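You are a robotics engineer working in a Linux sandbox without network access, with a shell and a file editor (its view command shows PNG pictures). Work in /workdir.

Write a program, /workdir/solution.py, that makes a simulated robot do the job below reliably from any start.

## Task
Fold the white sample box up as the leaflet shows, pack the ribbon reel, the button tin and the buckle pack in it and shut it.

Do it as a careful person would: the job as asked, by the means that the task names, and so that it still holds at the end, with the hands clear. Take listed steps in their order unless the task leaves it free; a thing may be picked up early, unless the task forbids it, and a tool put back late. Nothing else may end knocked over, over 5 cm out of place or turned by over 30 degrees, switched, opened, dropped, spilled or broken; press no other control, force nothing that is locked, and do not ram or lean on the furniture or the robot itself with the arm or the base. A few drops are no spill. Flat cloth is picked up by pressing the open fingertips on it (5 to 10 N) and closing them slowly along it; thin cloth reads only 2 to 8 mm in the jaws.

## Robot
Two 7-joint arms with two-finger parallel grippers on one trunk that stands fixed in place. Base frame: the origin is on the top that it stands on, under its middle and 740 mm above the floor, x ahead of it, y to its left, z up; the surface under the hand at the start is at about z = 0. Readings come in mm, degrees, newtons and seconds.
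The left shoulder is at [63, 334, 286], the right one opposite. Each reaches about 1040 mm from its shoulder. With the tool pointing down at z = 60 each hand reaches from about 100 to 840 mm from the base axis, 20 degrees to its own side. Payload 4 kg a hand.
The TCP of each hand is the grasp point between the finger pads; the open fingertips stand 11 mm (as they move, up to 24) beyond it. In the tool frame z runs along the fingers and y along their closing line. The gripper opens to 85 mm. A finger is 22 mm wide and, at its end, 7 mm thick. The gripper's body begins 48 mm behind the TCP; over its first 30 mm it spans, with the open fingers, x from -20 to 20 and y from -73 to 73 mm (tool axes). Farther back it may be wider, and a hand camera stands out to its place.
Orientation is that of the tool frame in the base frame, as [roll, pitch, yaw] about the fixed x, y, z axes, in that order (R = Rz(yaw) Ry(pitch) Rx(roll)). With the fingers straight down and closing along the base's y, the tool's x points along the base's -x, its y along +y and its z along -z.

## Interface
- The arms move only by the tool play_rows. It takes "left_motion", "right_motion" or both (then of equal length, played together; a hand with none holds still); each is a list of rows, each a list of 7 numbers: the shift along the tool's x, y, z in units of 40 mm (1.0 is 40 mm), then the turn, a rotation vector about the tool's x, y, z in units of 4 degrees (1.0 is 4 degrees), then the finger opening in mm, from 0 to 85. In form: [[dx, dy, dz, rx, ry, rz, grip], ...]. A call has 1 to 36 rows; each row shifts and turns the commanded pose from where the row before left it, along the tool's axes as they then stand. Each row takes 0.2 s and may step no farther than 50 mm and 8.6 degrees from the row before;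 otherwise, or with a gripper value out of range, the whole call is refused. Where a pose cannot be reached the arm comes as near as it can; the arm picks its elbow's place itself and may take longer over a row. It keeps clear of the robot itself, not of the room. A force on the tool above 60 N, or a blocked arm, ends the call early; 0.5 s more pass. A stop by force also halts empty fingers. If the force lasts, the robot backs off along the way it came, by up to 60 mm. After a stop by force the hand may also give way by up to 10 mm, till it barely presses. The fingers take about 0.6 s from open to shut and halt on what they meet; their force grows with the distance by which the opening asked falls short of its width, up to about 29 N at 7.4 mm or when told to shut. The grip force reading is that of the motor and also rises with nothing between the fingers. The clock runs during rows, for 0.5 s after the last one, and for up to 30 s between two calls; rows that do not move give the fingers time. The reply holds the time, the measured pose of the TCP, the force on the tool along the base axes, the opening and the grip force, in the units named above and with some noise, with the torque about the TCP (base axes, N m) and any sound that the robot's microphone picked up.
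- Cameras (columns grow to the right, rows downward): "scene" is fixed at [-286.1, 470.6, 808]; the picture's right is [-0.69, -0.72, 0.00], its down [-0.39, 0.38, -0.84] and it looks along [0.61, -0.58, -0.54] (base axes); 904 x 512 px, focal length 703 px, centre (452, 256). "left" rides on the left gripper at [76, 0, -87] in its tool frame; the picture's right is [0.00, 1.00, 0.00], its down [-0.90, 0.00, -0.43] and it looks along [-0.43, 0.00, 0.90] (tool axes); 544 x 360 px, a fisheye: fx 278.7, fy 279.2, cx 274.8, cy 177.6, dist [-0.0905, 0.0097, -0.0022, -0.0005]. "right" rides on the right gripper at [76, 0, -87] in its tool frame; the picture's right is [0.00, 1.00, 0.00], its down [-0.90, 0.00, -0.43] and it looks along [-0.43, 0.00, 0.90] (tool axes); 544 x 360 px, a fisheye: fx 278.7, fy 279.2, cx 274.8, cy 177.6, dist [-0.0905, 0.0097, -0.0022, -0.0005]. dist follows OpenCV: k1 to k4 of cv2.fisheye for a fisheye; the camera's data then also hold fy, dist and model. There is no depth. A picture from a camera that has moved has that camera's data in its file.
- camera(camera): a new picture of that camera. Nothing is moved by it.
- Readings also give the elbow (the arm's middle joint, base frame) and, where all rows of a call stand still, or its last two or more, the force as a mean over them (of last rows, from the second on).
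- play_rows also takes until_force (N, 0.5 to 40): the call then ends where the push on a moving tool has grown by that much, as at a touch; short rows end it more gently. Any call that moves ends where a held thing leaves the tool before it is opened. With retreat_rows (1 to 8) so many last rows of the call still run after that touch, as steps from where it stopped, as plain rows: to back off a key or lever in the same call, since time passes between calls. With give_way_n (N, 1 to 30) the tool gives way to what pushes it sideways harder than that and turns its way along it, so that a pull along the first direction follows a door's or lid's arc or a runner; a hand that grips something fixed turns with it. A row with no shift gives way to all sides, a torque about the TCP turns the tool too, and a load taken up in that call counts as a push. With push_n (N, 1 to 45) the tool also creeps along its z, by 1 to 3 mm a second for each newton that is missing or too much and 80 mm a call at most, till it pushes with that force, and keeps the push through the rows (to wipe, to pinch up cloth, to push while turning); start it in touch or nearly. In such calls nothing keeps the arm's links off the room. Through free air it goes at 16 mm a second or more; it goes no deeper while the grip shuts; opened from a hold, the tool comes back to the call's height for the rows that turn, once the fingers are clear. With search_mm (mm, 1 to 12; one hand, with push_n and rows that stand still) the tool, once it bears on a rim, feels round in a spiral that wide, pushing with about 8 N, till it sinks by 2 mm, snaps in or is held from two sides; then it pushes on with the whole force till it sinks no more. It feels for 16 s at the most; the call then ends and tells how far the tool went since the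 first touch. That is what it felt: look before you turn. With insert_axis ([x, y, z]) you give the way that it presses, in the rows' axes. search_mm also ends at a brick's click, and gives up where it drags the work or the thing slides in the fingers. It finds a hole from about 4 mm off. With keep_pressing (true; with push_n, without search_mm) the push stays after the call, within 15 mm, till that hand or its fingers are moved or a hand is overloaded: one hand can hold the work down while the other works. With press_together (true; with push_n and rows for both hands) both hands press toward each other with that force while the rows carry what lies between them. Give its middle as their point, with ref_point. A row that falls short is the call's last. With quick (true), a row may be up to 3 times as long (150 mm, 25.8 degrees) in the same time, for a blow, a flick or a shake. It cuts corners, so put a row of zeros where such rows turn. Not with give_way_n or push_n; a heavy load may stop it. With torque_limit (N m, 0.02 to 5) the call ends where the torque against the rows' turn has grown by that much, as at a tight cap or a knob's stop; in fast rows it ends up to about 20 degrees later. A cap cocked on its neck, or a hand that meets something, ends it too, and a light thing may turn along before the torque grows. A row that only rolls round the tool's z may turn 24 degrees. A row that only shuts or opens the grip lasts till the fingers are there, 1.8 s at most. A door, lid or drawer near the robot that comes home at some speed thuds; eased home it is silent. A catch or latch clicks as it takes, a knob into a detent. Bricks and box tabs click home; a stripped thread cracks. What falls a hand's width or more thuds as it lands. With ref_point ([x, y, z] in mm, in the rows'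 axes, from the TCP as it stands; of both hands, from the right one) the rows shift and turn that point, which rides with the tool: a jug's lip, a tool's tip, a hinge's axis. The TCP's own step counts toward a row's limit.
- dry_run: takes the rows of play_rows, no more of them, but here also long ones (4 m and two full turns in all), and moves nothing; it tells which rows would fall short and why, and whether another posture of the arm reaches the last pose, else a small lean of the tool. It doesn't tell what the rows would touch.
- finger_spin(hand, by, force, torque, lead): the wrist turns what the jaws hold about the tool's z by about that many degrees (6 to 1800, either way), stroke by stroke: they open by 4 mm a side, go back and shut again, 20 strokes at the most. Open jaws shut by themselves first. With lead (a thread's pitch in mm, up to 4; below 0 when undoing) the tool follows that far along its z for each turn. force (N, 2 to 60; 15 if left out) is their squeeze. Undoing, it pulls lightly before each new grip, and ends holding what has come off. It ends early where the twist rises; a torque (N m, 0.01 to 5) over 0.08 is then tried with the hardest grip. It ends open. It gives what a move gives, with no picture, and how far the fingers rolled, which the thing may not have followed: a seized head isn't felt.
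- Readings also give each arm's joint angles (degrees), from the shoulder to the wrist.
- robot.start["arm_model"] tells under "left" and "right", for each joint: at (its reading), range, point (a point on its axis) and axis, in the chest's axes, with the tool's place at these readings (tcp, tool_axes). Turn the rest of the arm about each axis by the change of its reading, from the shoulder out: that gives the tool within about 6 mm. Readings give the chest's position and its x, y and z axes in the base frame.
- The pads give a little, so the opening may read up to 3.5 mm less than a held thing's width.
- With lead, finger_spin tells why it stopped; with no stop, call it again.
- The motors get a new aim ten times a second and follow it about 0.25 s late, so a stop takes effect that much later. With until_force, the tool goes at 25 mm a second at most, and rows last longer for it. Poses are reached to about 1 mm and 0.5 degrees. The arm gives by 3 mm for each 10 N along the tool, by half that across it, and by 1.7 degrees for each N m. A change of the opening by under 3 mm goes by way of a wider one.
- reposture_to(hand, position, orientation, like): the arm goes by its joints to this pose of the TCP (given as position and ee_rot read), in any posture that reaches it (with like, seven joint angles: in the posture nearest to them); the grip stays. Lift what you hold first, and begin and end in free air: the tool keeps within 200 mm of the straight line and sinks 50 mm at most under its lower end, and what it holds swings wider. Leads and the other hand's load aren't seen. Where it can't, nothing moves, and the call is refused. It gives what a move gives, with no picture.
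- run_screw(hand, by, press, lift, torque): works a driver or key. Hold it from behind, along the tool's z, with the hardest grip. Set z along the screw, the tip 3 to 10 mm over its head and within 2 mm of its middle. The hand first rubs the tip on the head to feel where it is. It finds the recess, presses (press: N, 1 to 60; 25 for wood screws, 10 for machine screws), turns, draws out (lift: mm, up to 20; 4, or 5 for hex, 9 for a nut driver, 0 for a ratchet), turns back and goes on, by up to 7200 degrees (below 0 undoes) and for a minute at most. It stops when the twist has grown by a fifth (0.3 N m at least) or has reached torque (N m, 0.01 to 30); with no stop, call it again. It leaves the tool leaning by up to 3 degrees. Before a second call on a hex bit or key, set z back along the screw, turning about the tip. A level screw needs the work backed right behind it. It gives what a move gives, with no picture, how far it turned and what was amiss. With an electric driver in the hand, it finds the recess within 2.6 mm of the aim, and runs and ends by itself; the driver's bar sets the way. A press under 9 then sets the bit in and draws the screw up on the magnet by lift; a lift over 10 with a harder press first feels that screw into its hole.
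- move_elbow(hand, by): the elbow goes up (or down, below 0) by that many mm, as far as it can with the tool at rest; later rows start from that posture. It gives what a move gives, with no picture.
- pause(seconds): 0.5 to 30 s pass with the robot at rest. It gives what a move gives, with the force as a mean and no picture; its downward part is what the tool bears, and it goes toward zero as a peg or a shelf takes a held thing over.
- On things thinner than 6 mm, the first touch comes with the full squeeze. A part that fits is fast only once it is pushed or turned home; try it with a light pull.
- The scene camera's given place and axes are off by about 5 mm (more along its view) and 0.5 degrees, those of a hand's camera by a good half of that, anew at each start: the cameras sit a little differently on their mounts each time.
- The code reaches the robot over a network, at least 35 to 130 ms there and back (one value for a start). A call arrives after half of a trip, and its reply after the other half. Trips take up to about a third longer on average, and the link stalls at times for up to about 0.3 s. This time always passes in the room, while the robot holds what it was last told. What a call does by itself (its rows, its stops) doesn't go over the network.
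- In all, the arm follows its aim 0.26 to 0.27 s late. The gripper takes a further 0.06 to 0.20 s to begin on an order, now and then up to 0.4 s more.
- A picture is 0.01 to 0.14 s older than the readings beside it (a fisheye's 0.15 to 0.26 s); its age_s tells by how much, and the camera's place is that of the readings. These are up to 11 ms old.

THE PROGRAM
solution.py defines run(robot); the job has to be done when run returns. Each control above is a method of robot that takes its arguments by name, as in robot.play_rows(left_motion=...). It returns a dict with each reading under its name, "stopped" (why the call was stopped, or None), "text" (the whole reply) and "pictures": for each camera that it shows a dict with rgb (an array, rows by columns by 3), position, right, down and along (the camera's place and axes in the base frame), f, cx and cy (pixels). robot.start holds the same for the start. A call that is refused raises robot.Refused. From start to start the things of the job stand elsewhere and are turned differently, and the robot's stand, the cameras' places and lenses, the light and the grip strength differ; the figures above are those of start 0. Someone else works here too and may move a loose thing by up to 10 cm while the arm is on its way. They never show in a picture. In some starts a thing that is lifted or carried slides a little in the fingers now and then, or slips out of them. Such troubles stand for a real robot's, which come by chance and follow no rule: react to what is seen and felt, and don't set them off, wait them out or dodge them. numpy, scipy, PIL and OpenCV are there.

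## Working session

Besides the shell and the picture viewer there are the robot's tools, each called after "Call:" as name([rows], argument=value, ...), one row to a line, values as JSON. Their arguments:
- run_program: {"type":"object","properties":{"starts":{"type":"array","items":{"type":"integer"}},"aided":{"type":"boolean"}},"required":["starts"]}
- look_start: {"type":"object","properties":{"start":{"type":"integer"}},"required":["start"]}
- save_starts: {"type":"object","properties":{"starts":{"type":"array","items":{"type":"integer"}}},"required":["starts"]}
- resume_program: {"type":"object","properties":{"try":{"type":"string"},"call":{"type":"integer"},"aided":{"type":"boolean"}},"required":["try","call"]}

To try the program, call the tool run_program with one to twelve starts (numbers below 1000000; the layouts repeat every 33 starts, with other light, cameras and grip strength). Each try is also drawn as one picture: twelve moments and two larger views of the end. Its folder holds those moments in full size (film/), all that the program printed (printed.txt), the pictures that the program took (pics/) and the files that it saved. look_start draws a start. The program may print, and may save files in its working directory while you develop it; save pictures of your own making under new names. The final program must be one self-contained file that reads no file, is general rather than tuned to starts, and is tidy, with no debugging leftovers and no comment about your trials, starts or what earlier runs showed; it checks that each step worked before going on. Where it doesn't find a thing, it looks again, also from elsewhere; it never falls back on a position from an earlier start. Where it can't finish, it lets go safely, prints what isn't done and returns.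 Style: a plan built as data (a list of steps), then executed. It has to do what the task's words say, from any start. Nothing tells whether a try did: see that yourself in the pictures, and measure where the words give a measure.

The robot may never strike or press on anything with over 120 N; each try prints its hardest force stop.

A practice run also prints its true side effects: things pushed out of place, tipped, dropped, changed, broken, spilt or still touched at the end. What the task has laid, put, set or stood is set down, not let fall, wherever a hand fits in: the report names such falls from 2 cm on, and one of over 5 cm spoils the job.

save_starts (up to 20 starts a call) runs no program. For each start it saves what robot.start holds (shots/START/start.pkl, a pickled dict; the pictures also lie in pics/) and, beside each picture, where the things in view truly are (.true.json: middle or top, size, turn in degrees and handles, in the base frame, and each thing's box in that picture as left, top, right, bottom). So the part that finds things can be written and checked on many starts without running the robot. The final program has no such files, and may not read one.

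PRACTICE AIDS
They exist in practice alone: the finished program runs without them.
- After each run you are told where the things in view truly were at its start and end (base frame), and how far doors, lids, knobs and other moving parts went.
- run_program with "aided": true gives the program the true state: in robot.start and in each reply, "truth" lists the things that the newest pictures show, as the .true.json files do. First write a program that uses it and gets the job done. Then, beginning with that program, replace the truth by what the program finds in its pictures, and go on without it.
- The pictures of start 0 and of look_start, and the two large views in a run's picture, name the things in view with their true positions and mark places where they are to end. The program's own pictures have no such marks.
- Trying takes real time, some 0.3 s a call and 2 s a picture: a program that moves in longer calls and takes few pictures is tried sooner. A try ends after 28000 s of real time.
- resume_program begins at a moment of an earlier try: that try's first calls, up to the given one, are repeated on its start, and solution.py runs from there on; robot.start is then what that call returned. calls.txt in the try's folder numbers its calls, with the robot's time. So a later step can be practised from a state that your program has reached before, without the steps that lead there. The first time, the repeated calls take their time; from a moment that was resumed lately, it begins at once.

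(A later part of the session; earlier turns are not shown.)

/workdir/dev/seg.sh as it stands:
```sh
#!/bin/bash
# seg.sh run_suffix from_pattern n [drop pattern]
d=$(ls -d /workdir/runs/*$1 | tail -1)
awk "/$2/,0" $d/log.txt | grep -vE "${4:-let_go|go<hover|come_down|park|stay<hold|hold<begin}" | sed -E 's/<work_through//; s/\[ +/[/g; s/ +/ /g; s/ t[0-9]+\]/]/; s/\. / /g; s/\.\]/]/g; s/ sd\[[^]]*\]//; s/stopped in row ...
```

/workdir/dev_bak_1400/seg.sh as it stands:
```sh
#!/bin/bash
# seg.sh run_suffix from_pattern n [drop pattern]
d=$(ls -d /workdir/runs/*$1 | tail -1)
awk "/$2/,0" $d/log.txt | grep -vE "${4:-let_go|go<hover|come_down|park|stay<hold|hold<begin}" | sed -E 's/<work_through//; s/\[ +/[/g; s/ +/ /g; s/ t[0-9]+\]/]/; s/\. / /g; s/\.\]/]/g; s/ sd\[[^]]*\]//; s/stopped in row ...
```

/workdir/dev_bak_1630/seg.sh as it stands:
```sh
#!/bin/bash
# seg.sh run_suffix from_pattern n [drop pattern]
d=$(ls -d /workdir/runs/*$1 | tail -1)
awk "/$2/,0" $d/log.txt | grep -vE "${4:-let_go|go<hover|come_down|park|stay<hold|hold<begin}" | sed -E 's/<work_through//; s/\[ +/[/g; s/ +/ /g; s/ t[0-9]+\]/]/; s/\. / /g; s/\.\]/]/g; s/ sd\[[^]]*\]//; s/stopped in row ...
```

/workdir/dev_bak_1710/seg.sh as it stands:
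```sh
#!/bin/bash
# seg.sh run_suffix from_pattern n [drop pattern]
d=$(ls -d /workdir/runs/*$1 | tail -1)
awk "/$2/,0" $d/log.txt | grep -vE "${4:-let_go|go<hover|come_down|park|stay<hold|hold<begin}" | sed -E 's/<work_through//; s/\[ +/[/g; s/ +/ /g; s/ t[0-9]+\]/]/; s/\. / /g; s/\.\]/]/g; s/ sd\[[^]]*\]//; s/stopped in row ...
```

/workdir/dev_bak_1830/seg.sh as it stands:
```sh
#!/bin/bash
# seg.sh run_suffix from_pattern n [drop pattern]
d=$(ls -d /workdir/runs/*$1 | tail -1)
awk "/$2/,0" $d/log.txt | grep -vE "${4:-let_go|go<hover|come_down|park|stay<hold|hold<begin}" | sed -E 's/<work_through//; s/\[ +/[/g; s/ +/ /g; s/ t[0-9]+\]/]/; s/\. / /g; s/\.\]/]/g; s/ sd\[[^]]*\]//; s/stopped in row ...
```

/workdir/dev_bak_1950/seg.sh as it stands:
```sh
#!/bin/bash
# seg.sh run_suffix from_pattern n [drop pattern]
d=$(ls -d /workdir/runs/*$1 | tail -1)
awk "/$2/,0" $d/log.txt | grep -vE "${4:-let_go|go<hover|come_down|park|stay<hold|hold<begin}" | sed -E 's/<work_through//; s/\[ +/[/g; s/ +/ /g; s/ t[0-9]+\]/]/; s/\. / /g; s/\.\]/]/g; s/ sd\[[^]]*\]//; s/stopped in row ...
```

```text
truly, at the start (base frame, mm): white sample box middle [374.0, 369.0, 2.0], turned 115.0 degrees; ribbon reel middle [599.0, 705.0, 19.0], turned -127.0 degrees; white sample box inside top [373.0, 368.0, 3.0], turned 115.0 degrees; button tin middle [667.0, 654.0, 18.0], turned -127.0 degrees; buckle pack middle [746.0, 596.0, 18.0], turned -127.0 degrees; white sample box right front ear middle [425.0, 527.0, 2.0], turned to -0.0 degrees (shut 90.0, open 0.0); white sample box right side middle [323.0, 480.0, 2.0], turned to 0.0 degrees (shut 90.0, open 0.0); white sample box front wall middle [476.0, 416.0, 2.0], turned to -0.0 degrees (shut 90.0, open 0.0); white sample box wall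 top middle [502.0, 428.0, 2.0], turned to -0.0 degrees (shut 90.0, open 0.0); white sample box inner wall middle [528.0, 440.0, 2.0], turned to -0.0 degrees (shut 90.0, open 0.0); sample box leaflet middle [607.0, 181.0, 133.0], turned -121.0 degrees; white sample box right back ear middle [221.0, 433.0, 2.0], turned to 0.0 degrees (shut 90.0, open 0.0); white sample box left back ear middle [324.0, 211.0, 2.0], turned to 0.0 degrees (shut 90.0, open 0.0); white sample box back wall middle [272.0, 322.0, 2.0], turned to -0.0 degrees (shut 90.0, open 0.0); white sample box left lid wing middle [219.0, 174.0, 2.0], turned to 0.0 degrees (shut 90.0, open 0.0); white sample box left front ear middle [527.0, 306.0, 2.0], turned to -0.0 degrees (shut 90.0, open 0.0)
truly, at the end (base frame, mm): white sample box middle [330.0, 305.0, 2.0], turned 154.0 degrees; white sample box wall top middle [366.0, 380.0, 53.0], turned to 90.6 degrees (shut 90.0, open 0.0); white sample box front wall middle [368.0, 383.0, 27.0], turned to 89.4 degrees (shut 90.0, open 0.0); white sample box inner wall middle [364.0, 376.0, 27.0], turned to 88.6 degrees (shut 90.0, open 0.0); white sample box lid flap middle [362.0, 372.0, 25.0], turned to 85.1 degrees (shut 90.0, open 0.0); white sample box lid middle [327.0, 298.0, 49.0], turned to 94.6 degrees (shut 90.0, open 0.0); white sample box left side middle [417.0, 263.0, 27.0], turned to 89.8 degrees (shut 90.0, open 0.0); white sample box right side middle [243.0, 347.0, 27.0], turned to 89.8 degrees (shut 90.0, open 0.0); white sample box back wall middle [291.0, 226.0, 27.0], turned to 87.7 degrees (shut 90.0, open 0.0); sample box leaflet middle [607.0, 181.0, 133.0], turned -121.0 degrees; trimmings board middle [675.0, 648.0, 5.0],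 turned -127.0 degrees
truly, parts that move: white sample box right front ear turns from 90 (shut) to 0 (open) degrees: -0 at the start, -74.1 to 143.5 on the way, 89.6 at the end; white sample box right side turns from 90 (shut) to 0 (open) degrees: 0 at the start, 0 to 159.6 on the way, 89.8 at the end; white sample box front wall turns from 90 (shut) to 0 (open) degrees: -0 at the start, -0.1 to 90.7 on the way, 89.4 at the end; white sample box wall top turns from 90 (shut) to 0 (open) degrees: -0 at the start, -0 to 96.9 on the way, 90.6 at the end; white sample box inner wall turns from 90 (shut) to 0 (open) degrees: -0 at the start, -1.6 to 108.7 on the way, 88.6 at the end; white sample box right back ear turns from 90 (shut) to 0 (open) degrees: 0 at the start, -74.1 to 151.6 on the way, 89.5 at the end; white sample box left back ear turns from 90 (shut) to 0 (open) degrees: 0 at the start, -70.6 to 154.4 on the way, 89.5 at the end; white sample box back wall turns from 90 (shut) to 0 (open) degrees: -0 at the start, -0.5 to 90.5 on the way, 87.7 at the end
The box is folded, packed and shut.
calls 568 t820 cpu93 slides 2 maxerr 3.9 short 0; 446:rrpa:the ribbon reel slipped from the fingers

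start 82: the program ran to its end; ended at 956 s after 658 calls; force stops 0; side effects: none; picture: runs/085_start82/film.png
truly, at the start (base frame, mm): white sample box middle [106.0, 165.0, 2.0], turned -10.0 degrees; ribbon reel middle [234.0, -118.0, 19.0], turned 99.0 degrees; white sample box inside top [107.0, 167.0, 3.0], turned -10.0 degrees; button tin middle [150.0, -132.0, 18.0], turned 99.0 degrees; buckle pack middle [53.0, -147.0, 18.0], turned 99.0 degrees; white sample box right back ear middle [246.0, 254.0, 2.0], turned to 0.0 degrees (shut 90.0, open 0.0); white sample box right side middle [227.0, 144.0, 2.0], turned to 0.0 degrees (shut 90.0, open 0.0); white sample box right lid wing middle [255.0, 365.0, 2.0], turned to 0.0 degrees (shut 90.0, open 0.0); white sample box right front ear middle [207.0, 34.0, 2.0], turned to -0.0 degrees (shut 90.0, open 0.0); white sample box back wall middle [126.0, 276.0, 2.0], turned to -0.0 degrees (shut 90.0, open 0.0); trimmings board middle [140.0, -133.0, 5.0], turned 99.0 degrees; white sample box lid middle [144.0, 381.0, 2.0], turned to 0.0 degrees (shut 90.0, open 0.0)
truly, at the end (base frame, mm): white sample box middle [228.0, 85.0, 2.0], turned -15.0 degrees; white sample box inside top [229.0, 87.0, 3.0], turned -15.0 degrees; white sample box wall top middle [206.0, 5.0, 53.0], turned to 89.2 degrees (shut 90.0, open 0.0); white sample box right lid wing middle [316.0, 66.0, 29.0], turned to 97.4 degrees (shut 90.0, open 0.0); white sample box right side middle [321.0, 60.0, 27.0], turned to 90.1 degrees (shut 90.0, open 0.0); white sample box front wall middle [205.0, 1.0, 27.0], turned to 89.4 degrees (shut 90.0, open 0.0); white sample box lid middle [230.0, 92.0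, 49.0], turned to 94.6 degrees (shut 90.0, open 0.0); white sample box inner wall middle [207.0, 8.0, 28.0], turned to 90.0 degrees (shut 90.0, open 0.0); white sample box lid flap middle [208.0, 13.0, 25.0], turned to 85.1 degrees (shut 90.0, open 0.0); white sample box back wall middle [251.0, 170.0, 27.0], turned to 87.7 degrees (shut 90.0, open 0.0); trimmings board middle [140.0, -133.0, 5.0], turned 99.0 degrees; white sample box left side middle [135.0, 111.0, 27.0], turned to 90.0 degrees (shut 90.0, open 0.0)
truly, parts that move: white sample box right back ear turns from 90 (shut) to 0 (open) degrees: 0 at the start, -76 to 150.5 on the way, 89.5 at the end; white sample box right side turns from 90 (shut) to 0 (open) degrees: 0 at the start, 0 to 160.2 on the way, 90.1 at the end; white sample box right lid wing turns from 90 (shut) to 0 (open) degrees: 0 at the start, 0 to 167.8 on the way, 97.4 at the end; white sample box right front ear turns from 90 (shut) to 0 (open) degrees: -0 at the start, -76 to 144.2 on the way, 89.6 at the end; white sample box back wall turns from 90 (shut) to 0 (open) degrees: -0 at the start, -1.2 to 90.5 on the way, 87.7 at the end; white sample box lid turns from 90 (shut) to 0 (open) degrees: 0 at the start, -1.6 to 94.6 on the way, 94.6 at the end; white sample box front wall turns from 90 (shut) to 0 (open) degrees: -0 at the start, -0.1 to 90.5 on the way, 89.4 at the end; white sample box wall top turns from 90 (shut) to 0 (open) degrees: -0 at the start, -0 to 96.9 on the way, 89.2 at the end
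The box is folded, packed and shut.
calls 658 t956 cpu198 slides 5 maxerr 6.9 short 0; 543:btpa:the button tin is not in the fingers

start 83: the program ran to its end; ended at 800 s after 521 calls; force stops 0; side effects: none; picture: runs/085_start83/film.png
truly, at the start (base frame, mm): white sample box middle [267.0, -305.0, 2.0], turned 11.0 degrees; ribbon reel middle [283.0, -792.0, 19.0], turned 32.0 degrees; white sample box inside top [266.0, -304.0, 3.0], turned 11.0 degrees; button tin middle [238.0, -720.0, 18.0], turned 32.0 degrees; buckle pack middle [186.0, -637.0, 18.0], turned 32.0 degrees; teal t-shirt middle [-128.0, -804.0, 36.0]; sample basket middle [-120.0, -800.0, 30.0], turned 90.0 degrees; trimmings board middle [232.0, -712.0, 5.0], turned 32.0 degrees; white sample box right back ear middle [366.0, -173.0, 2.0], turned to 0.0 degrees (shut 90.0, open 0.0); white sample box right lid wing middle [335.0, -66.0, 2.0], turned to 0.0 degrees (shut 90.0, open 0.0); white sample box right side middle [387.0, -283.0, 2.0], turned to 0.0 degrees (shut 90.0, open 0.0); white sample box back wall middle [246.0, -195.0, 2.0], turned to -0.0 degrees (shut 90.0, open 0.0); white sample box lid middle [226.0, -90.0, 2.0], turned to 0.0 degrees (shut 90.0, open 0.0); white sample box right front ear middle [407.0, -393.0, 2.0], turned to -0.0 degrees (shut 90.0, open 0.0); white sample box lid flap middle [207.0, 11.0, 2.0], turned to 0.0 degrees (shut 90.0, open 0.0)
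truly, at the end (base frame, mm): white sample box middle [316.0, 20.0, 2.0], turned 10.0 degrees; ribbon reel middle [283.0, -792.0, 19.0], turned 32.0 degrees; white sample box inside top [315.0, 22.0, 3.0], turned 10.0 degrees; button tin middle [238.0, -720.0, 18.0], turned 32.0 degrees; buckle pack middle [186.0, -637.0, 18.0], turned 32.0 degrees; white sample box inner wall middle [332.0, -75.0, 58.0], turned to 72.5 degrees (shut 90.0, open 0.0); white sample box wall top middle [336.0, -97.0, 45.0], turned to 32.1 degrees (shut 90.0, open 0.0); white sample box right front ear middle [396.0, -52.0, 27.0], turned to 87.5 degrees (shut 90.0, open 0.0); white sample box right side middle [411.0, 36.0, 27.0], turned to 90.2 degrees (shut 90.0, open 0.0); white sample box front wall middle [333.0, -81.0, 22.0], turned to 51.6 degrees (shut 90.0, open 0.0); white sample box right back ear middle [369.0, 114.0, 27.0], turned to 87.8 degrees (shut 90.0, open 0.0); white sample box right lid wing middle [389.0, 258.0, 2.0], turned to 0.0 degrees (shut 90.0, open 0.0); white sample box lid middle [279.0, 236.0, 2.0], turned to -0.4 degrees (shut 90.0, open 0.0); white sample box left front ear middle [264.0, -74.0, 27.0], turned to 87.5 degrees (shut 90.0, open 0.0); white sample box back wall middle [297.0, 131.0, 2.0], turned to 0.3 degrees (shut 90.0, open 0.0); white sample box left back ear middle [235.0, 92.0, 27.0], turned to 88.3 degrees (shut 90.0, open 0.0)
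truly, parts that move: white sample box right back ear turns from 90 (shut) to 0 (open) degrees: 0 at the start, -71.9 to 154.9 on the way, 87.8 at the end; white sample box right lid wing turns from 90 (shut) to 0 (open) degrees: 0 at the start, 0 to 0 on the way, 0 at the end; white sample box right side turns from 90 (shut) to 0 (open) degrees: 0 at the start, 0 to 159 on the way, 90.2 at the end; white sample box back wall turns from 90 (shut) to 0 (open) degrees: -0 at the start, -0 to 0.6 on the way, 0.3 at the end; white sample box lid turns from 90 (shut) to 0 (open) degrees: 0 at the start, -0.6 to 0 on the way, -0.4 at the end; white sample box right front ear turns from 90 (shut) to 0 (open) degrees: -0 at the start, -72 to 139.5 on the way, 87.5 at the end; white sample box lid flap turns from 90 (shut) to 0 (open) degrees: 0 at the start, 0 to 0 on the way, 0 at the end; white sample box left lid wing turns from 90 (shut) to 0 (open) degrees: 0 at the start, 0 to 0 on the way, -0 at the end
Stopped: the front has not stayed where it should.  Not done: lock: front, fold: left wing, fold: right wing, fold: flap, swing up: back, stand up: back, pack: ribbon reel, pack: button tin, pack: buckle pack, shut: lid.
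calls 521 t800 cpu101 slides 1 maxerr 3.7 short 1; 285:frontlo:the front has not stayed where it should; 334:frontlo:the front has not stayed where it should; 383:frontlo:the front has not stayed where it should; 431:frontlo:the front has not stayed where it should; 462:frontlo:the inner wall does not go down; 515:frontlo:the front has not stayed where it should

start 86: the program ran to its end; ended at 820 s after 589 calls; force stops 0; side effects: none; picture: runs/085_start86/film.png
truly, at the start (base frame, mm): white sample box middle [322.0, 443.0, 2.0], turned 119.0 degrees; ribbon reel middle [510.0, 713.0, 19.0], turned -150.0 degrees; white sample box inside top [321.0, 442.0, 3.0], turned 119.0 degrees; button tin middle [552.0, 639.0, 18.0], turned -150.0 degrees; buckle pack middle [600.0, 554.0, 18.0], turned -150.0 degrees; sample box leaflet middle [547.0, 159.0, 133.0], turned -120.0 degrees; white sample box wall top middle [447.0, 510.0, 2.0], turned to -0.0 degrees (shut 90.0, open 0.0); white sample box front wall middle [421.0, 496.0, 2.0], turned to -0.0 degrees (shut 90.0, open 0.0); white sample box inner wall middle [471.0, 524.0, 2.0], turned to -0.0 degrees (shut 90.0, open 0.0); white sample box left front ear middle [480.0, 389.0, 2.0], turned to -0.0 degrees (shut 90.0, open 0.0); white sample box right front ear middle [363.0, 604.0, 2.0], turned to -0.0 degrees (shut 90.0, open 0.0); white sample box left back ear middle [282.0, 282.0, 2.0], turned to 0.0 degrees (shut 90.0, open 0.0); trimmings board middle [557.0, 631.0, 5.0], turned -150.0 degrees; white sample box left side middle [381.0, 335.0, 2.0], turned to 0.0 degrees (shut 90.0, open 0.0); white sample box right side middle [264.0, 550.0, 2.0], turned to 0.0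 degrees (shut 90.0, open 0.0); white sample box left lid wing middle [180.0, 238.0, 2.0], turned to 0.0 degrees (shut 90.0, open 0.0)
truly, at the end (base frame, mm): white sample box middle [310.0, 279.0, 2.0], turned -27.0 degrees; trimmings board middle [557.0, 631.0, 5.0], turned -150.0 degrees; white sample box back wall middle [350.0, 357.0, 27.0], turned to 87.7 degrees (shut 90.0, open 0.0); white sample box wall top middle [272.0, 205.0, 52.0], turned to 93.3 degrees (shut 90.0, open 0.0); white sample box front wall middle [271.0, 202.0, 27.0], turned to 89.5 degrees (shut 90.0, open 0.0); white sample box inner wall middle [274.0, 208.0, 27.0], turned to 85.9 degrees (shut 90.0, open 0.0); white sample box lid flap middle [276.0, 212.0, 25.0], turned to 85.0 degrees (shut 90.0, open 0.0); white sample box lid middle [314.0, 285.0, 49.0], turned to 94.6 degrees (shut 90.0, open 0.0); white sample box left side middle [224.0, 323.0, 27.0], turned to 89.8 degrees (shut 90.0, open 0.0); white sample box left lid wing middle [233.0, 324.0, 29.0], turned to 97.1 degrees (shut 90.0, open 0.0); white sample box right side middle [396.0, 235.0, 27.0], turned to 90.3 degrees (shut 90.0, open 0.0)
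truly, parts that move: white sample box wall top turns from 90 (shut) to 0 (open) degrees: -0 at the start, -0 to 96.4 on the way, 93.3 at the end; white sample box front wall turns from 90 (shut) to 0 (open) degrees: -0 at the start, -0.1 to 90.5 on the way, 89.5 at the end; white sample box inner wall turns from 90 (shut) to 0 (open) degrees: -0 at the start, -1.6 to 108.8 on the way, 85.9 at the end; white sample box left front ear turns from 90 (shut) to 0 (open) degrees: -0 at the start, -73.4 to 148.5 on the way, 89.6 at the end; white sample box right front ear turns from 90 (shut) to 0 (open) degrees: -0 at the start, -75.6 to 142.7 on the way, 89.6 at the end; white sample box left back ear turns from 90 (shut) to 0 (open) degrees: 0 at the start, -73.3 to 156.5 on the way, 89.5 at the end; white sample box left side turns from 90 (shut) to 0 (open) degrees: 0 at the start, 0 to 159.4 on the way, 89.8 at the end; white sample box right side turns from 90 (shut) to 0 (open) degrees: 0 at the start, 0 to 160.1 on the way, 90.3 at the end
The box is folded, packed and shut.
calls 589 t820 cpu70 slides 2 maxerr 2.6 short 0; 346:lwfo:the left wing has not stayed where it sh

start 87: the program ran to its end; ended at 757 s after 514 calls; force stops 0; side effects: none; picture: runs/085_start87/film.png
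truly, at the start (base frame, mm): white sample box middle [439.0, -273.0, 2.0], turned 64.0 degrees; ribbon reel middle [764.0, -409.0, 19.0], turned 139.0 degrees; white sample box inside top [438.0, -273.0, 3.0], turned 64.0 degrees; button tin middle [709.0, -474.0, 18.0], turned 139.0 degrees; buckle pack middle [645.0, -548.0, 18.0], turned 139.0 degrees; sample box leaflet middle [265.0, -572.0, 133.0], turned 117.0 degrees; white sample box right side middle [492.0, -163.0, 2.0], turned to 0.0 degrees (shut 90.0, open 0.0); white sample box right front ear middle [593.0, -212.0, 2.0], turned to -0.0 degrees (shut 90.0, open 0.0); white sample box right back ear middle [391.0, -115.0, 2.0], turned to 0.0 degrees (shut 90.0, open 0.0); white sample box left front ear middle [488.0, -432.0, 2.0], turned to -0.0 degrees (shut 90.0, open 0.0); white sample box left side middle [386.0, -384.0, 2.0], turned to 0.0 degrees (shut 90.0, open 0.0); white sample box front wall middle [540.0, -322.0, 2.0], turned to -0.0 degrees (shut 90.0, open 0.0); white sample box back wall middle [338.0, -225.0, 2.0], turned to -0.0 degrees (shut 90.0, open 0.0); white sample box right lid wing middle [287.0, -76.0, 2.0], turned to 0.0 degrees (shut 90.0, open 0.0); white sample box wall top middle [566.0, -334.0, 2.0], turned to -0.0 degrees (shut 90.0, open 0.0); white sample box inner wall middle [592.0, -347.0, 2.0], turned to -0.0 degrees (shut 90.0, open 0.0)
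truly, at the end (base frame, mm): white sample box back wall middle [438.0, -199.0, 27.0], turned to 87.7 degrees (shut 90.0, open 0.0); white sample box lid middle [389.0, -135.0, 49.0], turned to 94.6 degrees (shut 90.0, open 0.0); white sample box left lid wing middle [458.0, -79.0, 29.0], turned to 98.2 degrees (shut 90.0, open 0.0); white sample box left side middle [462.0, -70.0, 27.0], turned to 89.9 degrees (shut 90.0, open 0.0); white sample box right side middle [308.0, -188.0, 27.0], turned to 89.7 degrees (shut 90.0, open 0.0); white sample box wall top middle [334.0, -63.0, 52.0], turned to 92.2 degrees (shut 90.0, open 0.0); white sample box lid flap middle [339.0, -69.0, 25.0], turned to 85.1 degrees (shut 90.0, open 0.0); white sample box inner wall middle [336.0, -66.0, 27.0], turned to 87.0 degrees (shut 90.0, open 0.0); white sample box front wall middle [332.0, -60.0, 27.0], turned to 89.5 degrees (shut 90.0, open 0.0); trimmings board middle [703.0, -481.0, 5.0], turned 139.0 degrees
truly, parts that move: white sample box right side turns from 90 (shut) to 0 (open) degrees: 0 at the start, 0 to 159.1 on the way, 89.7 at the end; white sample box right front ear turns from 90 (shut) to 0 (open) degrees: -0 at the start, -72.5 to 154 on the way, 89.6 at the end; white sample box right back ear turns from 90 (shut) to 0 (open) degrees: 0 at the start, -72.4 to 149.6 on the way, 89.5 at the end; white sample box left front ear turns from 90 (shut) to 0 (open) degrees: -0 at the start, -76.9 to 144.4 on the way, 89.6 at the end; white sample box left side turns from 90 (shut) to 0 (open) degrees: 0 at the start, 0 to 160.5 on the way, 89.9 at the end; white sample box front wall turns from 90 (shut) to 0 (open) degrees: -0 at the start, -0 to 91 on the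 way, 89.5 at the end; white sample box back wall turns from 90 (shut) to 0 (open) degrees: -0 at the start, -0.2 to 90.5 on the way, 87.7 at the end; white sample box right lid wing turns from 90 (shut) to 0 (open) degrees: 0 at the start, 0 to 169.5 on the way, 99 at the end
The box is folded, packed and shut.
calls 514 t756 cpu87 slides 1 maxerr 2.1 short 1

start 88: the program ran to its end; ended at 1125 s after 711 calls; force stops 0; side effects: none; picture: runs/085_start88/film.png
truly, at the start (base frame, mm): white sample box middle [120.0, 161.0, 2.0], turned 177.0 degrees; ribbon reel middle [213.0, 630.0, 19.0], turned -165.0 degrees; white sample box inside top [120.0, 160.0, 3.0], turned 177.0 degrees; button tin middle [235.0, 548.0, 18.0], turned -165.0 degrees; buckle pack middle [261.0, 453.0, 18.0], turned -165.0 degrees; sample box leaflet middle [502.0, 124.0, 133.0], turned -110.0 degrees; teal t-shirt middle [527.0, 604.0, 36.0]; sample basket middle [520.0, 600.0, 30.0], turned -90.0 degrees; white sample box left back ear middle [235.0, 42.0, 2.0], turned to 0.0 degrees (shut 90.0, open 0.0); white sample box left side middle [242.0, 154.0, 2.0], turned to 0.0 degrees (shut 90.0, open 0.0); white sample box left lid wing middle [218.0, -68.0, 2.0], turned to 0.0 degrees (shut 90.0, open 0.0); trimmings board middle [238.0, 538.0, 5.0], turned -165.0 degrees; white sample box left front ear middle [249.0, 266.0, 2.0], turned to -0.0 degrees (shut 90.0, open 0.0); white sample box back wall middle [113.0, 49.0, 2.0], turned to -0.0 degrees (shut 90.0, open 0.0); white sample box lid middle [107.0, -58.0, 2.0], turned to 0.0 degrees (shut 90.0, open 0.0); white sample box lid flap middle [100.0, -160.0, 2.0], turned to 0.0 degrees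 (shut 90.0, open 0.0)
truly, at the end (base frame, mm): white sample box lid middle [229.0, 3.0, 49.0], turned to 94.6 degrees (shut 90.0, open 0.0); white sample box back wall middle [249.0, 81.0, 27.0], turned to 87.7 degrees (shut 90.0, open 0.0); white sample box left side middle [134.0, 20.0, 27.0], turned to 89.8 degrees (shut 90.0, open 0.0); white sample box wall top middle [207.0, -85.0, 53.0], turned to 89.2 degrees (shut 90.0, open 0.0); white sample box right lid wing middle [315.0, -21.0, 29.0], turned to 98.1 degrees (shut 90.0, open 0.0); white sample box right side middle [321.0, -27.0, 27.0], turned to 89.9 degrees (shut 90.0, open 0.0); white sample box inner wall middle [208.0, -81.0, 28.0], turned to 90.0 degrees (shut 90.0, open 0.0); white sample box lid flap middle [209.0, -77.0, 25.0], turned to 85.1 degrees (shut 90.0, open 0.0); white sample box front wall middle [206.0, -88.0, 27.0], turned to 89.4 degrees (shut 90.0, open 0.0); sample box leaflet middle [502.0, 124.0, 133.0], turned -110.0 degrees
truly, parts that move: white sample box left back ear turns from 90 (shut) to 0 (open) degrees: 0 at the start, -72.5 to 155.9 on the way, 89.5 at the end; white sample box left side turns from 90 (shut) to 0 (open) degrees: 0 at the start, 0 to 159.2 on the way, 89.8 at the end; white sample box left lid wing turns from 90 (shut) to 0 (open) degrees: 0 at the start, 0 to 169.2 on the way, 98 at the end; white sample box left front ear turns from 90 (shut) to 0 (open) degrees: -0 at the start, -72.5 to 146.2 on the way, 89.6 at the end; white sample box back wall turns from 90 (shut) to 0 (open) degrees: -0 at the start, -1.3 to 90.5 on the way, 87.7 at the end; white sample box lid turns from 90 (shut) to 0 (open) degrees: 0 at the start, -0.4 to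 94.6 on the way, 94.6 at the end; white sample box lid flap turns from 90 (shut) to 0 (open) degrees: 0 at the start, 0 to 117.3 on the way, 85.1 at the end; white sample box front wall turns from 90 (shut) to 0 (open) degrees: -0 at the start, -0.1 to 90.4 on the way, 89.4 at the end
The box is folded, packed and shut.
calls 711 t1125 cpu182 slides 4 maxerr 8.3 short 0; 468:backsw:there is no free path for the right hand; 612:lidsh:the box is not to be seen as it should b; 634:lidsh:the box is not to be seen as it should b; 659:lidsh:the box is not to be seen as it should b

start 93: the program ran to its end; ended at 764 s after 540 calls; force stops 0; side effects: none; picture: runs/085_start93/film.png
truly, at the start (base frame, mm): white sample box middle [448.0, -323.0, 2.0], turned 69.0 degrees; ribbon reel middle [914.0, -548.0, 19.0], turned 54.0 degrees; white sample box inside top [446.0, -322.0, 3.0], turned 69.0 degrees; button tin middle [846.0, -497.0, 18.0], turned 54.0 degrees; buckle pack middle [767.0, -439.0, 18.0], turned 54.0 degrees; sample box leaflet middle [263.0, -600.0, 133.0], turned 137.0 degrees; white sample box left side middle [404.0, -437.0, 2.0], turned to 0.0 degrees (shut 90.0, open 0.0); white sample box left front ear middle [509.0, -477.0, 2.0], turned to -0.0 degrees (shut 90.0, open 0.0); white sample box left back ear middle [299.0, -397.0, 2.0], turned to 0.0 degrees (shut 90.0, open 0.0); white sample box right back ear middle [387.0, -169.0, 2.0], turned to 0.0 degrees (shut 90.0, open 0.0); white sample box front wall middle [552.0, -363.0, 2.0], turned to -0.0 degrees (shut 90.0, open 0.0); white sample box right side middle [492.0, -209.0, 2.0], turned to 0.0 degrees (shut 90.0, open 0.0); white sample box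 back wall middle [343.0, -283.0, 2.0], turned to -0.0 degrees (shut 90.0, open 0.0); white sample box wall top middle [579.0, -374.0, 2.0], turned to -0.0 degrees (shut 90.0, open 0.0); white sample box left lid wing middle [200.0, -347.0, 2.0], turned to 0.0 degrees (shut 90.0, open 0.0); white sample box inner wall middle [606.0, -384.0, 2.0], turned to -0.0 degrees (shut 90.0, open 0.0)
truly, at the end (base frame, mm): white sample box wall top middle [404.0, -58.0, 52.0], turned to 92.9 degrees (shut 90.0, open 0.0); white sample box front wall middle [404.0, -55.0, 27.0], turned to 89.5 degrees (shut 90.0, open 0.0); white sample box inner wall middle [405.0, -62.0, 27.0], turned to 86.3 degrees (shut 90.0, open 0.0); white sample box lid flap middle [406.0, -66.0, 25.0], turned to 85.1 degrees (shut 90.0, open 0.0); white sample box left lid wing middle [507.0, -130.0, 29.0], turned to 98.4 degrees (shut 90.0, open 0.0); white sample box lid middle [419.0, -147.0, 49.0], turned to 94.6 degrees (shut 90.0, open 0.0); white sample box left side middle [513.0, -124.0, 27.0], turned to 89.9 degrees (shut 90.0, open 0.0); white sample box back wall middle [432.0, -227.0, 27.0], turned to 87.7 degrees (shut 90.0, open 0.0); white sample box right side middle [323.0, -156.0, 27.0], turned to 89.9 degrees (shut 90.0, open 0.0)
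truly, parts that move: white sample box left side turns from 90 (shut) to 0 (open) degrees: 0 at the start, 0 to 158.2 on the way, 89.9 at the end; white sample box left front ear turns from 90 (shut) to 0 (open) degrees: -0 at the start, -69.3 to 141.7 on the way, 89.6 at the end; white sample box left back ear turns from 90 (shut) to 0 (open) degrees: 0 at the start, -69.3 to 153.1 on the way, 89.5 at the end; white sample box right back ear turns from 90 (shut) to 0 (open) degrees: 0 at the start, -70.6 to 151 on the way, 89.5 at the end; white sample box front wall turns from 90 (shut) to 0 (open) degrees: -0 at the start, -0.1 to 90.7 on the way, 89.5 at the end; white sample box right side turns from 90 (shut) to 0 (open) degrees: 0 at the start, 0 to 158.6 on the way, 89.9 at the end; white sample box back wall turns from 90 (shut) to 0 (open) degrees: -0 at the start, -0.2 to 90.5 on the way, 87.7 at the end; white sample box wall top turns from 90 (shut) to 0 (open) degrees: -0 at the start, -0 to 96.9 on the way, 92.9 at the end
The box is folded, packed and shut.
calls 540 t764 cpu101 slides 1 maxerr 6.2 short 0

start 97: the program ran to its end; ended at 1053 s after 734 calls; force stops 0; side effects: none; picture: runs/085_start97/film.png
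truly, at the start (base frame, mm): white sample box middle [111.0, 131.0, 2.0], turned 128.0 degrees; ribbon reel middle [461.0, 431.0, 19.0], turned 110.0 degrees; white sample box inside top [110.0, 130.0, 3.0], turned 128.0 degrees; button tin middle [381.0, 402.0, 18.0], turned 110.0 degrees; buckle pack middle [289.0, 368.0, 18.0], turned 110.0 degrees; sample box leaflet middle [339.0, -110.0, 133.0], turned -130.0 degrees; trimmings board middle [372.0, 398.0, 5.0], turned 110.0 degrees; white sample box left front ear middle [275.0, 105.0, 2.0], turned to -0.0 degrees (shut 90.0, open 0.0); white sample box left side middle [187.0, 35.0, 2.0], turned to 0.0 degrees (shut 90.0, open 0.0); white sample box wall top middle [222.0, 219.0, 2.0], turned to -0.0 degrees (shut 90.0, open 0.0); white sample box front wall middle [199.0, 201.0, 2.0], turned to -0.0 degrees (shut 90.0, open 0.0); white sample box inner wall middle [244.0, 236.0, 2.0], turned to -0.0 degrees (shut 90.0, open 0.0); white sample box left back ear middle [99.0, -34.0, 2.0], turned to 0.0 degrees (shut 90.0, open 0.0); teal t-shirt middle [659.0, 195.0, 36.0]; sample basket middle [651.0, 198.0, 30.0], turned -135.0 degrees
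truly, at the end (base frame, mm): white sample box middle [-41.0, -158.0, 2.0], turned 70.0 degrees; white sample box back wall middle [-123.0, -128.0, 27.0], turned to 87.7 degrees (shut 90.0, open 0.0); white sample box lid middle [-47.0, -156.0, 49.0], turned to 94.6 degrees (shut 90.0, open 0.0); white sample box wall top middle [38.0, -187.0, 53.0], turned to 87.4 degrees (shut 90.0, open 0.0); white sample box left lid wing middle [-76.0, -240.0, 30.0], turned to 99.1 degrees (shut 90.0, open 0.0); white sample box right side middle [-8.0, -67.0, 27.0], turned to 89.8 degrees (shut 90.0, open 0.0); sample box leaflet middle [339.0, -110.0, 133.0], turned -130.0 degrees; white sample box right lid wing middle [-15.0, -73.0, 29.0], turned to 98.3 degrees (shut 90.0, open 0.0); white sample box left side middle [-74.0, -249.0, 27.0], turned to 89.9 degrees (shut 90.0, open 0.0); white sample box front wall middle [41.0, -188.0, 27.0], turned to 89.4 degrees (shut 90.0, open 0.0); white sample box inner wall middle [34.0, -185.0, 28.0], turned to 91.8 degrees (shut 90.0, open 0.0); white sample box lid flap middle [30.0, -184.0, 25.0], turned to 85.2 degrees (shut 90.0, open 0.0)
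truly, parts that move: white sample box left front ear turns from 90 (shut) to 0 (open) degrees: -0 at the start, -75.1 to 152 on the way, 89.6 at the end; white sample box left side turns from 90 (shut) to 0 (open) degrees: 0 at the start, 0 to 159.9 on the way, 89.9 at the end; white sample box wall top turns from 90 (shut) to 0 (open) degrees: -0 at the start, -0 to 97.7 on the way, 87.4 at the end; white sample box front wall turns from 90 (shut) to 0 (open) degrees: -0 at the start, -0.1 to 90.5 on the way, 89.4 at the end; white sample box inner wall turns from 90 (shut) to 0 (open) degrees: -0 at the start, -1.6 to 108.3 on the way, 91.8 at the end; white sample box left back ear turns from 90 (shut) to 0 (open) degrees: 0 at the start, -75.1 to 158 on the way, 89.5 at the end; white sample box back wall turns from 90 (shut) to 0 (open) degrees: -0 at the start, -0.6 to 90.5 on the way, 87.7 at the end; white sample box left lid wing turns from 90 (shut) to 0 (open) degrees: 0 at the start, 0 to 170.1 on the way, 99.1 at the end
The box is folded, packed and shut.
calls 734 t1053 cpu101 slides 4 maxerr 3.1 short 0; 366:frontlo:the tabs have not clicked in

start 80: the program ran to its end; ended at 1185 s after 771 calls; force stops 0; side effects: none; picture: runs/085_start80/film.png
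truly, at the start (base frame, mm): white sample box middle [40.0, -162.0, 2.0], turned 5.0 degrees; ribbon reel middle [202.0, -506.0, 19.0], turned 158.0 degrees; white sample box inside top [40.0, -161.0, 3.0], turned 5.0 degrees; button tin middle [170.0, -585.0, 18.0], turned 158.0 degrees; buckle pack middle [133.0, -676.0, 18.0], turned 158.0 degrees; trimmings board middle [166.0, -594.0, 5.0], turned 158.0 degrees; white sample box right front ear middle [172.0, -264.0, 2.0], turned to -0.0 degrees (shut 90.0, open 0.0)
truly, at the end (base frame, mm): white sample box inside top [-6.0, 168.0, 3.0], turned -85.0 degrees; white sample box wall top middle [-91.0, 161.0, 52.0], turned to 91.5 degrees (shut 90.0, open 0.0); white sample box front wall middle [-94.0, 161.0, 27.0], turned to 89.4 degrees (shut 90.0, open 0.0); white sample box inner wall middle [-87.0, 161.0, 27.0], turned to 87.7 degrees (shut 90.0, open 0.0); white sample box right lid wing middle [4.0, 79.0, 29.0], turned to 98.1 degrees (shut 90.0, open 0.0); white sample box lid middle [0.0, 168.0, 49.0], turned to 94.6 degrees (shut 90.0, open 0.0); white sample box lid flap middle [-82.0, 162.0, 25.0], turned to 85.1 degrees (shut 90.0, open 0.0); white sample box right side middle [0.0, 71.0, 27.0], turned to 89.9 degrees (shut 90.0, open 0.0); white sample box back wall middle [80.0, 174.0, 27.0], turned to 87.7 degrees (shut 90.0, open 0.0); white sample box left side middle [-15.0, 264.0, 27.0], turned to 89.8 degrees (shut 90.0, open 0.0); checked neckerchief middle [-292.0, 369.0, 21.0]
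truly, parts that move: white sample box right front ear turns from 90 (shut) to 0 (open) degrees: -0 at the start, -69.6 to 153 on the way, 89.6 at the end; white sample box right side turns from 90 (shut) to 0 (open) degrees: 0 at the start, 0 to 158.3 on the way, 89.9 at the end; white sample box front wall turns from 90 (shut) to 0 (open) degrees: -0 at the start, -0.1 to 90.5 on the way, 89.4 at the end; white sample box back wall turns from 90 (shut) to 0 (open) degrees: -0 at the start, -0.4 to 90.5 on the way, 87.7 at the end; white sample box wall top turns from 90 (shut) to 0 (open) degrees: -0 at the start, -0 to 96.7 on the way, 91.5 at the end; white sample box right back ear turns from 90 (shut) to 0 (open) degrees: 0 at the start, -69.6 to 150.9 on the way, 89.5 at the end; white sample box left side turns from 90 (shut) to 0 (open) degrees: 0 at the start, 0 to 159.5 on the way, 89.8 at the end; white sample box inner wall turns from 90 (shut) to 0 (open) degrees: -0 at the start, -1.6 to 109.1 on the way, 87.7 at the end
The box is folded, packed and shut.
calls 771 t1185 cpu166 slides 6 maxerr 3.4 short 1; 593:backsw:the right hand would fall short
```

```bash
cd /workdir; D='let_go|go<hover|stay<hold|hold<begin|reach<|<reach|raise_el|park|release|search|come_down|travel'; W=160 dev/seg.sh 085_start77 "== curl" 62 "$D"
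```

```text
== curl: front at call 207, box [247.5 395.3 164.5]
 fit@216 share 0.85 n251 moved[0.3 0.5 -0.1] ERR[0.7 0.8 0.4] 
 fit@225 share 0.82 n246 moved[0.3 3.7 0.1] ERR[0 0.5 0.5] 
 [227] move<begin L[-0.6 -180.1 120.5] F[-0.8 0.1 -0.1] g61 H36 | 
 [230] touch<lift_edge L[-0.3 -172.4 21.2] F[-0.1 0.8 0.4] g61 H36 touch | 
 [231] lift_edge<curl L[-0.7 -163 20.9] F[2.7 -6.2 -0.9] g61 H36 | 
 [232] lift_edge<curl L[-0.8 -162.3 20.7] F[2.9 -10.7 0 ] g62 H36 | 
 [233] lift_edge<curl L[-0.9 -162 20.4] F[3.4 -11.1 2.4] g62 H36 | 
 [234] lift_edge<curl L[-0.9 -161.8 20.2] F[3 -13.3 2.6] g62 H37 | 
 [235] move<lift_edge L[-0.8 -117.5 101.1] F[0.6 0.9 0.3] g61 H36 | top=7 inner=-2
 [236] pause<curl L[-0.6 -117.4 100.9] F[-0.1 0.2 0.1] g61 H36 | 
 [237] move<curl L[0.7 -180.2 150.4] F[-0.3 -0.1 -0.2] g61 H38 | 
 likeliest {'front': 50} true {'front': 0}
 fit@240 share 0.63 n254 moved[0.1 0.3 -0.1] ERR[0.1 1.8 0.4] front:49/-0 top:-0/7
 likeliest {'front': 50} true {'front': 0}
 fit@240 share 0.62 n254 moved[-1.4 0.5 0.3] ERR[0.1 1.7 0.4] front:50/-0 top:-0/7
 likeliest {'front': 50} true {'front': 0}
 fit@240 share 0.63 n252 moved[-1.3 0.6 0.4] ERR[0.2 1.8 0.4] front:49/-0 top:-0/7
 [241] move<curl L[-0.5 -54.1 73.5] F[-0.6 -0.1 0.1] g0 H37 | 
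 [242] pause<let_set L[-0.6 -54.4 73.2] F[0.1 -0 -0.1] g0 H36 | 
 [243] move<let_set L[0.3 -154.6 152.9] F[-0 -0.9 0.4] g0 H36 | 
 favours -0.05
!! curl: Trouble the front has not stayed where it should
 likeliest {'front': 90, 'top': 90, 'inner': 90} true {'front': 0}
 fit@255 share 0.71 n427 moved[-2.2 -8.5 0 ] ERR[-1 0.2 0.4] front:92/0 top:90/7 inner:90/-1
 likeliest {'front': 90, 'top': 90, 'inner': 90} true {'front': 0}
 fit@255 share 0.71 n425 moved[1.1 -1.5 -0.4] ERR[-1.1 0.2 0.5] front:92/0 top:90/7 inner:90/-1
 likeliest {'front': 90, 'top': 90, 'inner': 90} true {'front': 0}
 fit@255 share 0.71 n425 moved[1.8 -1.6 0 ] ERR[-1.1 0.2 0.5] front:92/0 top:90/7 inner:90/-1
== curl: front at call 255, box [246 391.2 164.4]
 likeliest {'front': 0} true {'front': 0}
 fit@259 share 0.75 n315 moved[0.4 0.8 -0.1] ERR[-0.7 1.1 0.3] 
 likeliest {} true {'front': 0}
 fit@269 share 0.66 n264 moved[0.6 2.4 -0 ] ERR[-1.1 -0.5 0.3] 
 likeliest {} true {'front': 0}
 fit@269 share 0.65 n261 moved[1.8 2.4 -0.2] ERR[-1.1 -0.5 0.3] 
 likeliest {} true {'front': 0}
 fit@269 share 0.66 n262 moved[2.3 2.4 -0.4] ERR[-1.1 -0.5 0.3] 
 [271] move<begin L[0.4 -181.4 121.5] F[-0 -0.2 0.5] g60 H36 | 
 [275] touch<lift_edge L[0.1 -170.6 21.6] F[0.2 -0.4 0.9] g60 H37 touch | 
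 [276] lift_edge<curl L[0.8 -163.4 21.4] F[0.5 -6.8 0.4] g61 H36 | 
 [277] lift_edge<curl L[0.5 -162.7 21 ] F[2 -11 1.3] g62 H37 | 
 [278] lift_edge<curl L[0.5 -162.5 20.3] F[1.7 -11.9 2.1] g62 H36 | 
 [279] move<lift_edge L[0.9 -117.8 101.9] F[-0.9 -1.7 -0.3] g60 H36 | front=37 top=26 inner=9
 [280] pause<curl L[1 -117.9 102 ] F[-1 -1.6 -0.8] g60 H37 | 
 [281] move<curl L[0.7 -180.3 151.3] F[-0.4 -0.2 -0.7] g60 H36 | front=16 top=13 inner=1
 likeliest {'front': 0} true {'front': 16}
 fit@284 share 0.70 n234 moved[0 -0.5 -0.1] ERR[-1.1 -0 0.2] front:1/16 top:90/13 inner:90/1
 likeliest {'front': 0} true {'front': 16}
 fit@284 share 0.71 n235 moved[0.1 -1.2 -0.7] ERR[-1.1 0 0.2] front:1/16 top:90/13 inner:90/1
 likeliest {'front': 0} true {'front': 16}
 fit@284 share 0.62 n233 moved[-0.1 -5.3 -0.4] ERR[-2.7 -5.3 0.2] front:1/16 top:90/13 inner:90/1
 [288] touch<lift_edge L[-0.2 -171.4 21.8] F[1 0.5 1.1] g60 H37 touch | front=3
 [289] lift_edge<curl L[-1.4 -161 21.3] F[0.7 -4.7 2.4] g61 H37 | 
 [290] lift_edge<curl L[-1.5 -160.7 21.1] F[1.4 -6.8 2.6] g61 H36 | 
 [291] move<lift_edge L[-1.1 -118.4 102.3] F[-0.2 -0.4 -0.8] g61 H37 | front=40 top=23 inner=7
 [292] pause<curl L[-1.4 -118.7 102.3] F[0.4 -1.2 -0.6] g61 H36 | 
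 [293] move<curl L[-0.2 -180.4 151.4] F[-0.6 0.6 0.8] g61 H37 | front=18 top=13 inner=1
 likeliest {'front': 0} true {'front': 18}
 fit@296 share 0.67 n232 moved[-0.1 -0.5 -0 ] ERR[-1.2 -0.5 0.2] front:2/18 top:90/13 inner:90/1
 likeliest {'front': 0} true {'front': 18}
 fit@296 share 0.57 n234 moved[-1.5 -4.4 -0.3] ERR[-2.7 -6.1 0.2] front:1/18 top:90/13 inner:90/1
```

```bash
cd /workdir; D='let_go|go<hover|stay<hold|hold<begin|reach<|<reach|raise_el|park|release|search|come_down|travel'; W=160 dev/seg.sh 085_start83 "== curl" 70 "$D|likeliest"
```

```text
== curl: front at call 208, box [318.2 14.3 10.1]
 fit@215 share 0.79 n428 moved[0.2 0 -0 ] ERR[0.4 -0.7 0.1] lbe:85/91
 fit@226 share 0.73 n313 moved[-0 -1.5 -0.1] ERR[-0.7 -2.2 0 ] lbe:85/91 rfe:85/79
 [228] move<begin R[-0.6 -181.3 118.1] F[-0.6 0 0.1] g60 H37 | 
 [232] touch<lift_edge R[0.4 -171.2 21.7] F[0.6 1 0.7] g61 H36 touch | 
 [233] lift_edge<curl R[0.5 -161.8 20.9] F[-1.2 -5.4 5.4] g61 H36 | 
 [234] lift_edge<curl R[0.1 -161 20.6] F[0.7 -13.7 1.1] g62 H38 | 
 [235] lift_edge<curl R[-0.1 -160.4 20.4] F[-0 -13.9 4.3] g62 H36 | 
 [236] move<lift_edge R[0.9 -117.3 102.8] F[0.8 0.5 0.4] g60 H37 | top=5 inner=-2
 [237] pause<curl R[0.8 -117.3 102.8] F[0.1 -0 0 ] g60 H36 | 
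 [238] move<curl R[1.4 -179.5 150.7] F[0.9 -0.9 0.6] g60 H37 | 
 fit@241 share 0.76 n276 moved[-0.1 1.8 -0.3] ERR[0.2 -1.4 -0.3] lbe:85/91 rfe:85/79
 [245] touch<lift_edge R[-0.3 -170.3 21.5] F[-0 -0.1 0.9] g60 H37 touch | 
 [246] lift_edge<curl R[-0.3 -162.1 21.2] F[1.3 -8.8 2.3] g61 H37 | 
 [247] move<lift_edge R[-1.5 -120.3 104.4] F[-0.1 -0.3 -0.3] g60 H38 | rs=84 front=11 top=6
 [248] pause<curl R[-1.6 -120.7 104.1] F[-0.1 -0 0.1] g60 H38 | 
 [249] move<curl R[-2.7 -183.8 153.7] F[0.6 0.3 0.6] g60 H37 | 
 fit@252 share 0.77 n278 moved[-0.5 1.4 -0.2] ERR[-0.3 -0 -0.5] top:-0/6 lbe:85/91 rfe:85/79
 [253] move<curl R[3.3 -50.7 69.9] F[0.2 -0.8 6.2] g0 H37 | rfe=94 front=91 top=42 lfe=95 inner=71
 [254] pause<let_set R[2.9 -50.8 68.6] F[1.1 -0.2 4.1] g0 H37 | top=44 lfe=94
 [255] move<let_set R[0.5 -155.6 153.5] F[0.4 0.3 -0.5] g0 H37 | rfe=82 front=50 top=23 lfe=83 inner=39
 favours 0.99
 fit@258 share 0.64 n284 moved[-0.8 -0 -0.1] ERR[-1.1 -1 0.3] top:53/23 inner:-0/39 lbe:85/91
 fit@258 share 0.63 n289 moved[-2.5 -0.2 -0.5] ERR[1.1 -0.7 0.6] top:53/23 inner:0/39 lbe:85/91
 fit@258 share 0.62 n282 moved[3.3 0.2 0.8] ERR[-1.3 -0.8 0.3] top:53/23 inner:-0/39 lbe:85/91
== lock: front at call 258, box [316.9 16 9.3]
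 fit@262 share 0.67 n329 moved[-0 -0.6 0 ] ERR[-1.2 -1.6 0.4] top:53/23 inner:0/39 lbe:85/91
 fit@262 share 0.67 n328 moved[-4.4 -1 -0.7] ERR[-1 -1.6 0.4] top:53/23 inner:0/39 lbe:85/91
 fit@262 share 0.66 n328 moved[-4.6 -1.3 -0.7] ERR[-1 -1.6 0.4] top:53/23 inner:0/39 lbe:85/91
 [264] move<begin R[-0.2 -176 132.9] F[0.7 -0.9 -0.7] g50 H37 | 
 [265] lock R[0.5 -75.4 24.9] F[1.1 0.2 4.9] g37 H37 | rs=86 rfe=89 front=89 top=48 lfe=89 inner=103
 [266] lock R[0.8 -82.9 26.6] F[1 2.5 11.2] g10 H37 | ls=88 front=90 top=57 inner=122
 [267] close<lock R[0.7 -82.9 26.6] F[0.6 2.9 9.5] g10 H37 | 
 [268] set_gap<lock R[0.5 -82.5 27.1] F[-0.1 1.9 1.5] g30 H37 | top=50 inner=115
 [269] lock R[-1.7 -86.3 73.6] F[-0.2 -0.4 2.3] g30 H36 | rs=88 front=77 top=36 inner=85
 [270] move<lock R[0 -78.8 90.2] F[-0.2 0.1 0.8] g0 H37 | rfe=87 front=61 top=31 lfe=87 inner=70
 [271] touch<lock R[0.4 -79.1 79.1] F[0.9 -1.6 1 ] g0 H36 touch | rs=90 ls=90 front=57 top=36 inner=83
 [272] stay<lock R[0.5 -78.3 76.7] F[-3.7 -3.2 19.2] g0 H36 | rfe=89 lfe=89 inner=85
 [273] lock R[0.3 -77.8 87.6] F[0.1 -0.5 1 ] g0 H36 | top=33 inner=75
 [274] move<lock R[-47.8 -78.8 87.1] F[-0.4 -0 0.3] g0 H36 | front=55
 [275] touch<lock R[-46.8 -79.9 78.2] F[0.2 -0.3 2 ] g0 H37 touch | front=52 top=36 inner=86
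 [276] stay<lock R[-46.8 -79 77.3] F[-3.4 -3.2 20.2] g0 H37 | rfe=91 lfe=91
 [277] lock R[-46.1 -79.7 89.3] F[0.4 -0.8 0 ] g0 H36 | rfe=88 top=33 lfe=88 inner=75
 [278] move<lock R[46.7 -77 85.9] F[0.5 0.1 0.5] g0 H36 | front=53 inner=78
 [279] touch<lock R[46.4 -77.4 78.4] F[1.1 0 0.9] g0 H37 touch | front=52 top=36 inner=86
 [280] stay<lock R[46.3 -76.7 77.6] F[-4.1 -2.8 19.1] g0 H36 | rfe=92 lfe=92
 [281] lock R[45.5 -76.7 88.1] F[0.8 -0.2 0.3] g0 H36 | rfe=88 top=34 lfe=88 inner=77
 [282] lock R[45.9 -76.1 127.6] F[-0.8 -0.3 -1 ] g0 H37 | top=30 inner=67
 favours -0.82
!! lock: Trouble the front has not stayed where it should
 fit@294 share 0.77 n467 moved[0.8 0.9 0.3] ERR[0.6 -0.7 -0.3] top:54/30 inner:36/67 lbe:85/91
== lock: front at call 294, box [317.6 16.3 9.7]
 fit@301 share 0.80 n456 moved[1.5 1.6 0.4] ERR[2.1 0.9 0 ] top:53/30 inner:35/67 lbe:85/91
 fit@311 share 0.69 n296 moved[-2.5 -1.2 -0.3] ERR[-0.5 0.7 -0.3] top:53/30 inner:35/67
 fit@311 share 0.71 n291 moved[-0.9 -0.4 -0.1] ERR[-0.6 0.6 -0.3] top:53/30 inner:35/67
 fit@311 share 0.70 n293 moved[0 0.2 -0.3] ERR[-0.4 0.3 -0.3] top:53/30 inner:35/67
 [313] move<begin R[19.9 -177.9 130.3] F[-0.8 -0.5 0.5] g50 E13/65 H38 | 
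 [314] lock R[21 -73.9 26.8] F[-0.2 2.4 1.7] g36 E13/108 H38 | rfe=89 front=87 top=42 lfe=89 inner=105
 [315] lock R[20.9 -84.3 26.8] F[0.5 4.1 3.3] g10 E13/109 H37 | front=91 top=56 inner=123
 [316] close<lock R[20.9 -84.4 26.8] F[0.4 4 3.3] g10 E13/112 H38 | top=58
 [317] set_gap<lock R[20.7 -83.9 27.1] F[-0 1.5 1 ] g30 E13/113 H39 | top=49 inner=116
 [318] lock R[20.3 -86.5 76.7] F[0.4 -0.8 2 ] g30 E12/113 H38 | front=76 top=33 inner=80
 [319] move<lock R[18.5 -76.9 88.2] F[-0.3 0.1 0.8] g0 E12/118 H38 | rfe=88 front=54 lfe=88 inner=77
 [320] touch<lock R[19.7 -77.2 78.7] F[0 -1 1.6] g0 E13/115 H38 touch | top=36 inner=86
 [321] stay<lock R[19.9 -76.4 77.6] F[-4.4 -2.9 19.7] g0 E13/115 H38 | rfe=90 lfe=91
 [322] lock R[19.4 -78.4 90.3] F[0.1 0.3 -0.4] g0 E13/114 H39 | rfe=88 front=52 top=33 lfe=88 inner=75
 [323] move<lock R[-46.7 -76.6 86.6] F[-0.3 -0.4 0.4] g0 E13/105 H39 | inner=78
 [324] touch<lock R[-45.1 -76.8 78.5] F[0.7 0.1 1.6] g0 E13/106 H38 touch | top=36 inner=86
 [325] stay<lock R[-45.2 -76.6 77.9] F[-3.9 -1 19.6] g0 E13/104 H39 | rfe=90 lfe=90
 [326] lock R[-45.7 -76.8 90.3] F[0.3 0.1 1.4] g0 E13/103 H38 | rfe=88 top=33 lfe=88 inner=76
```

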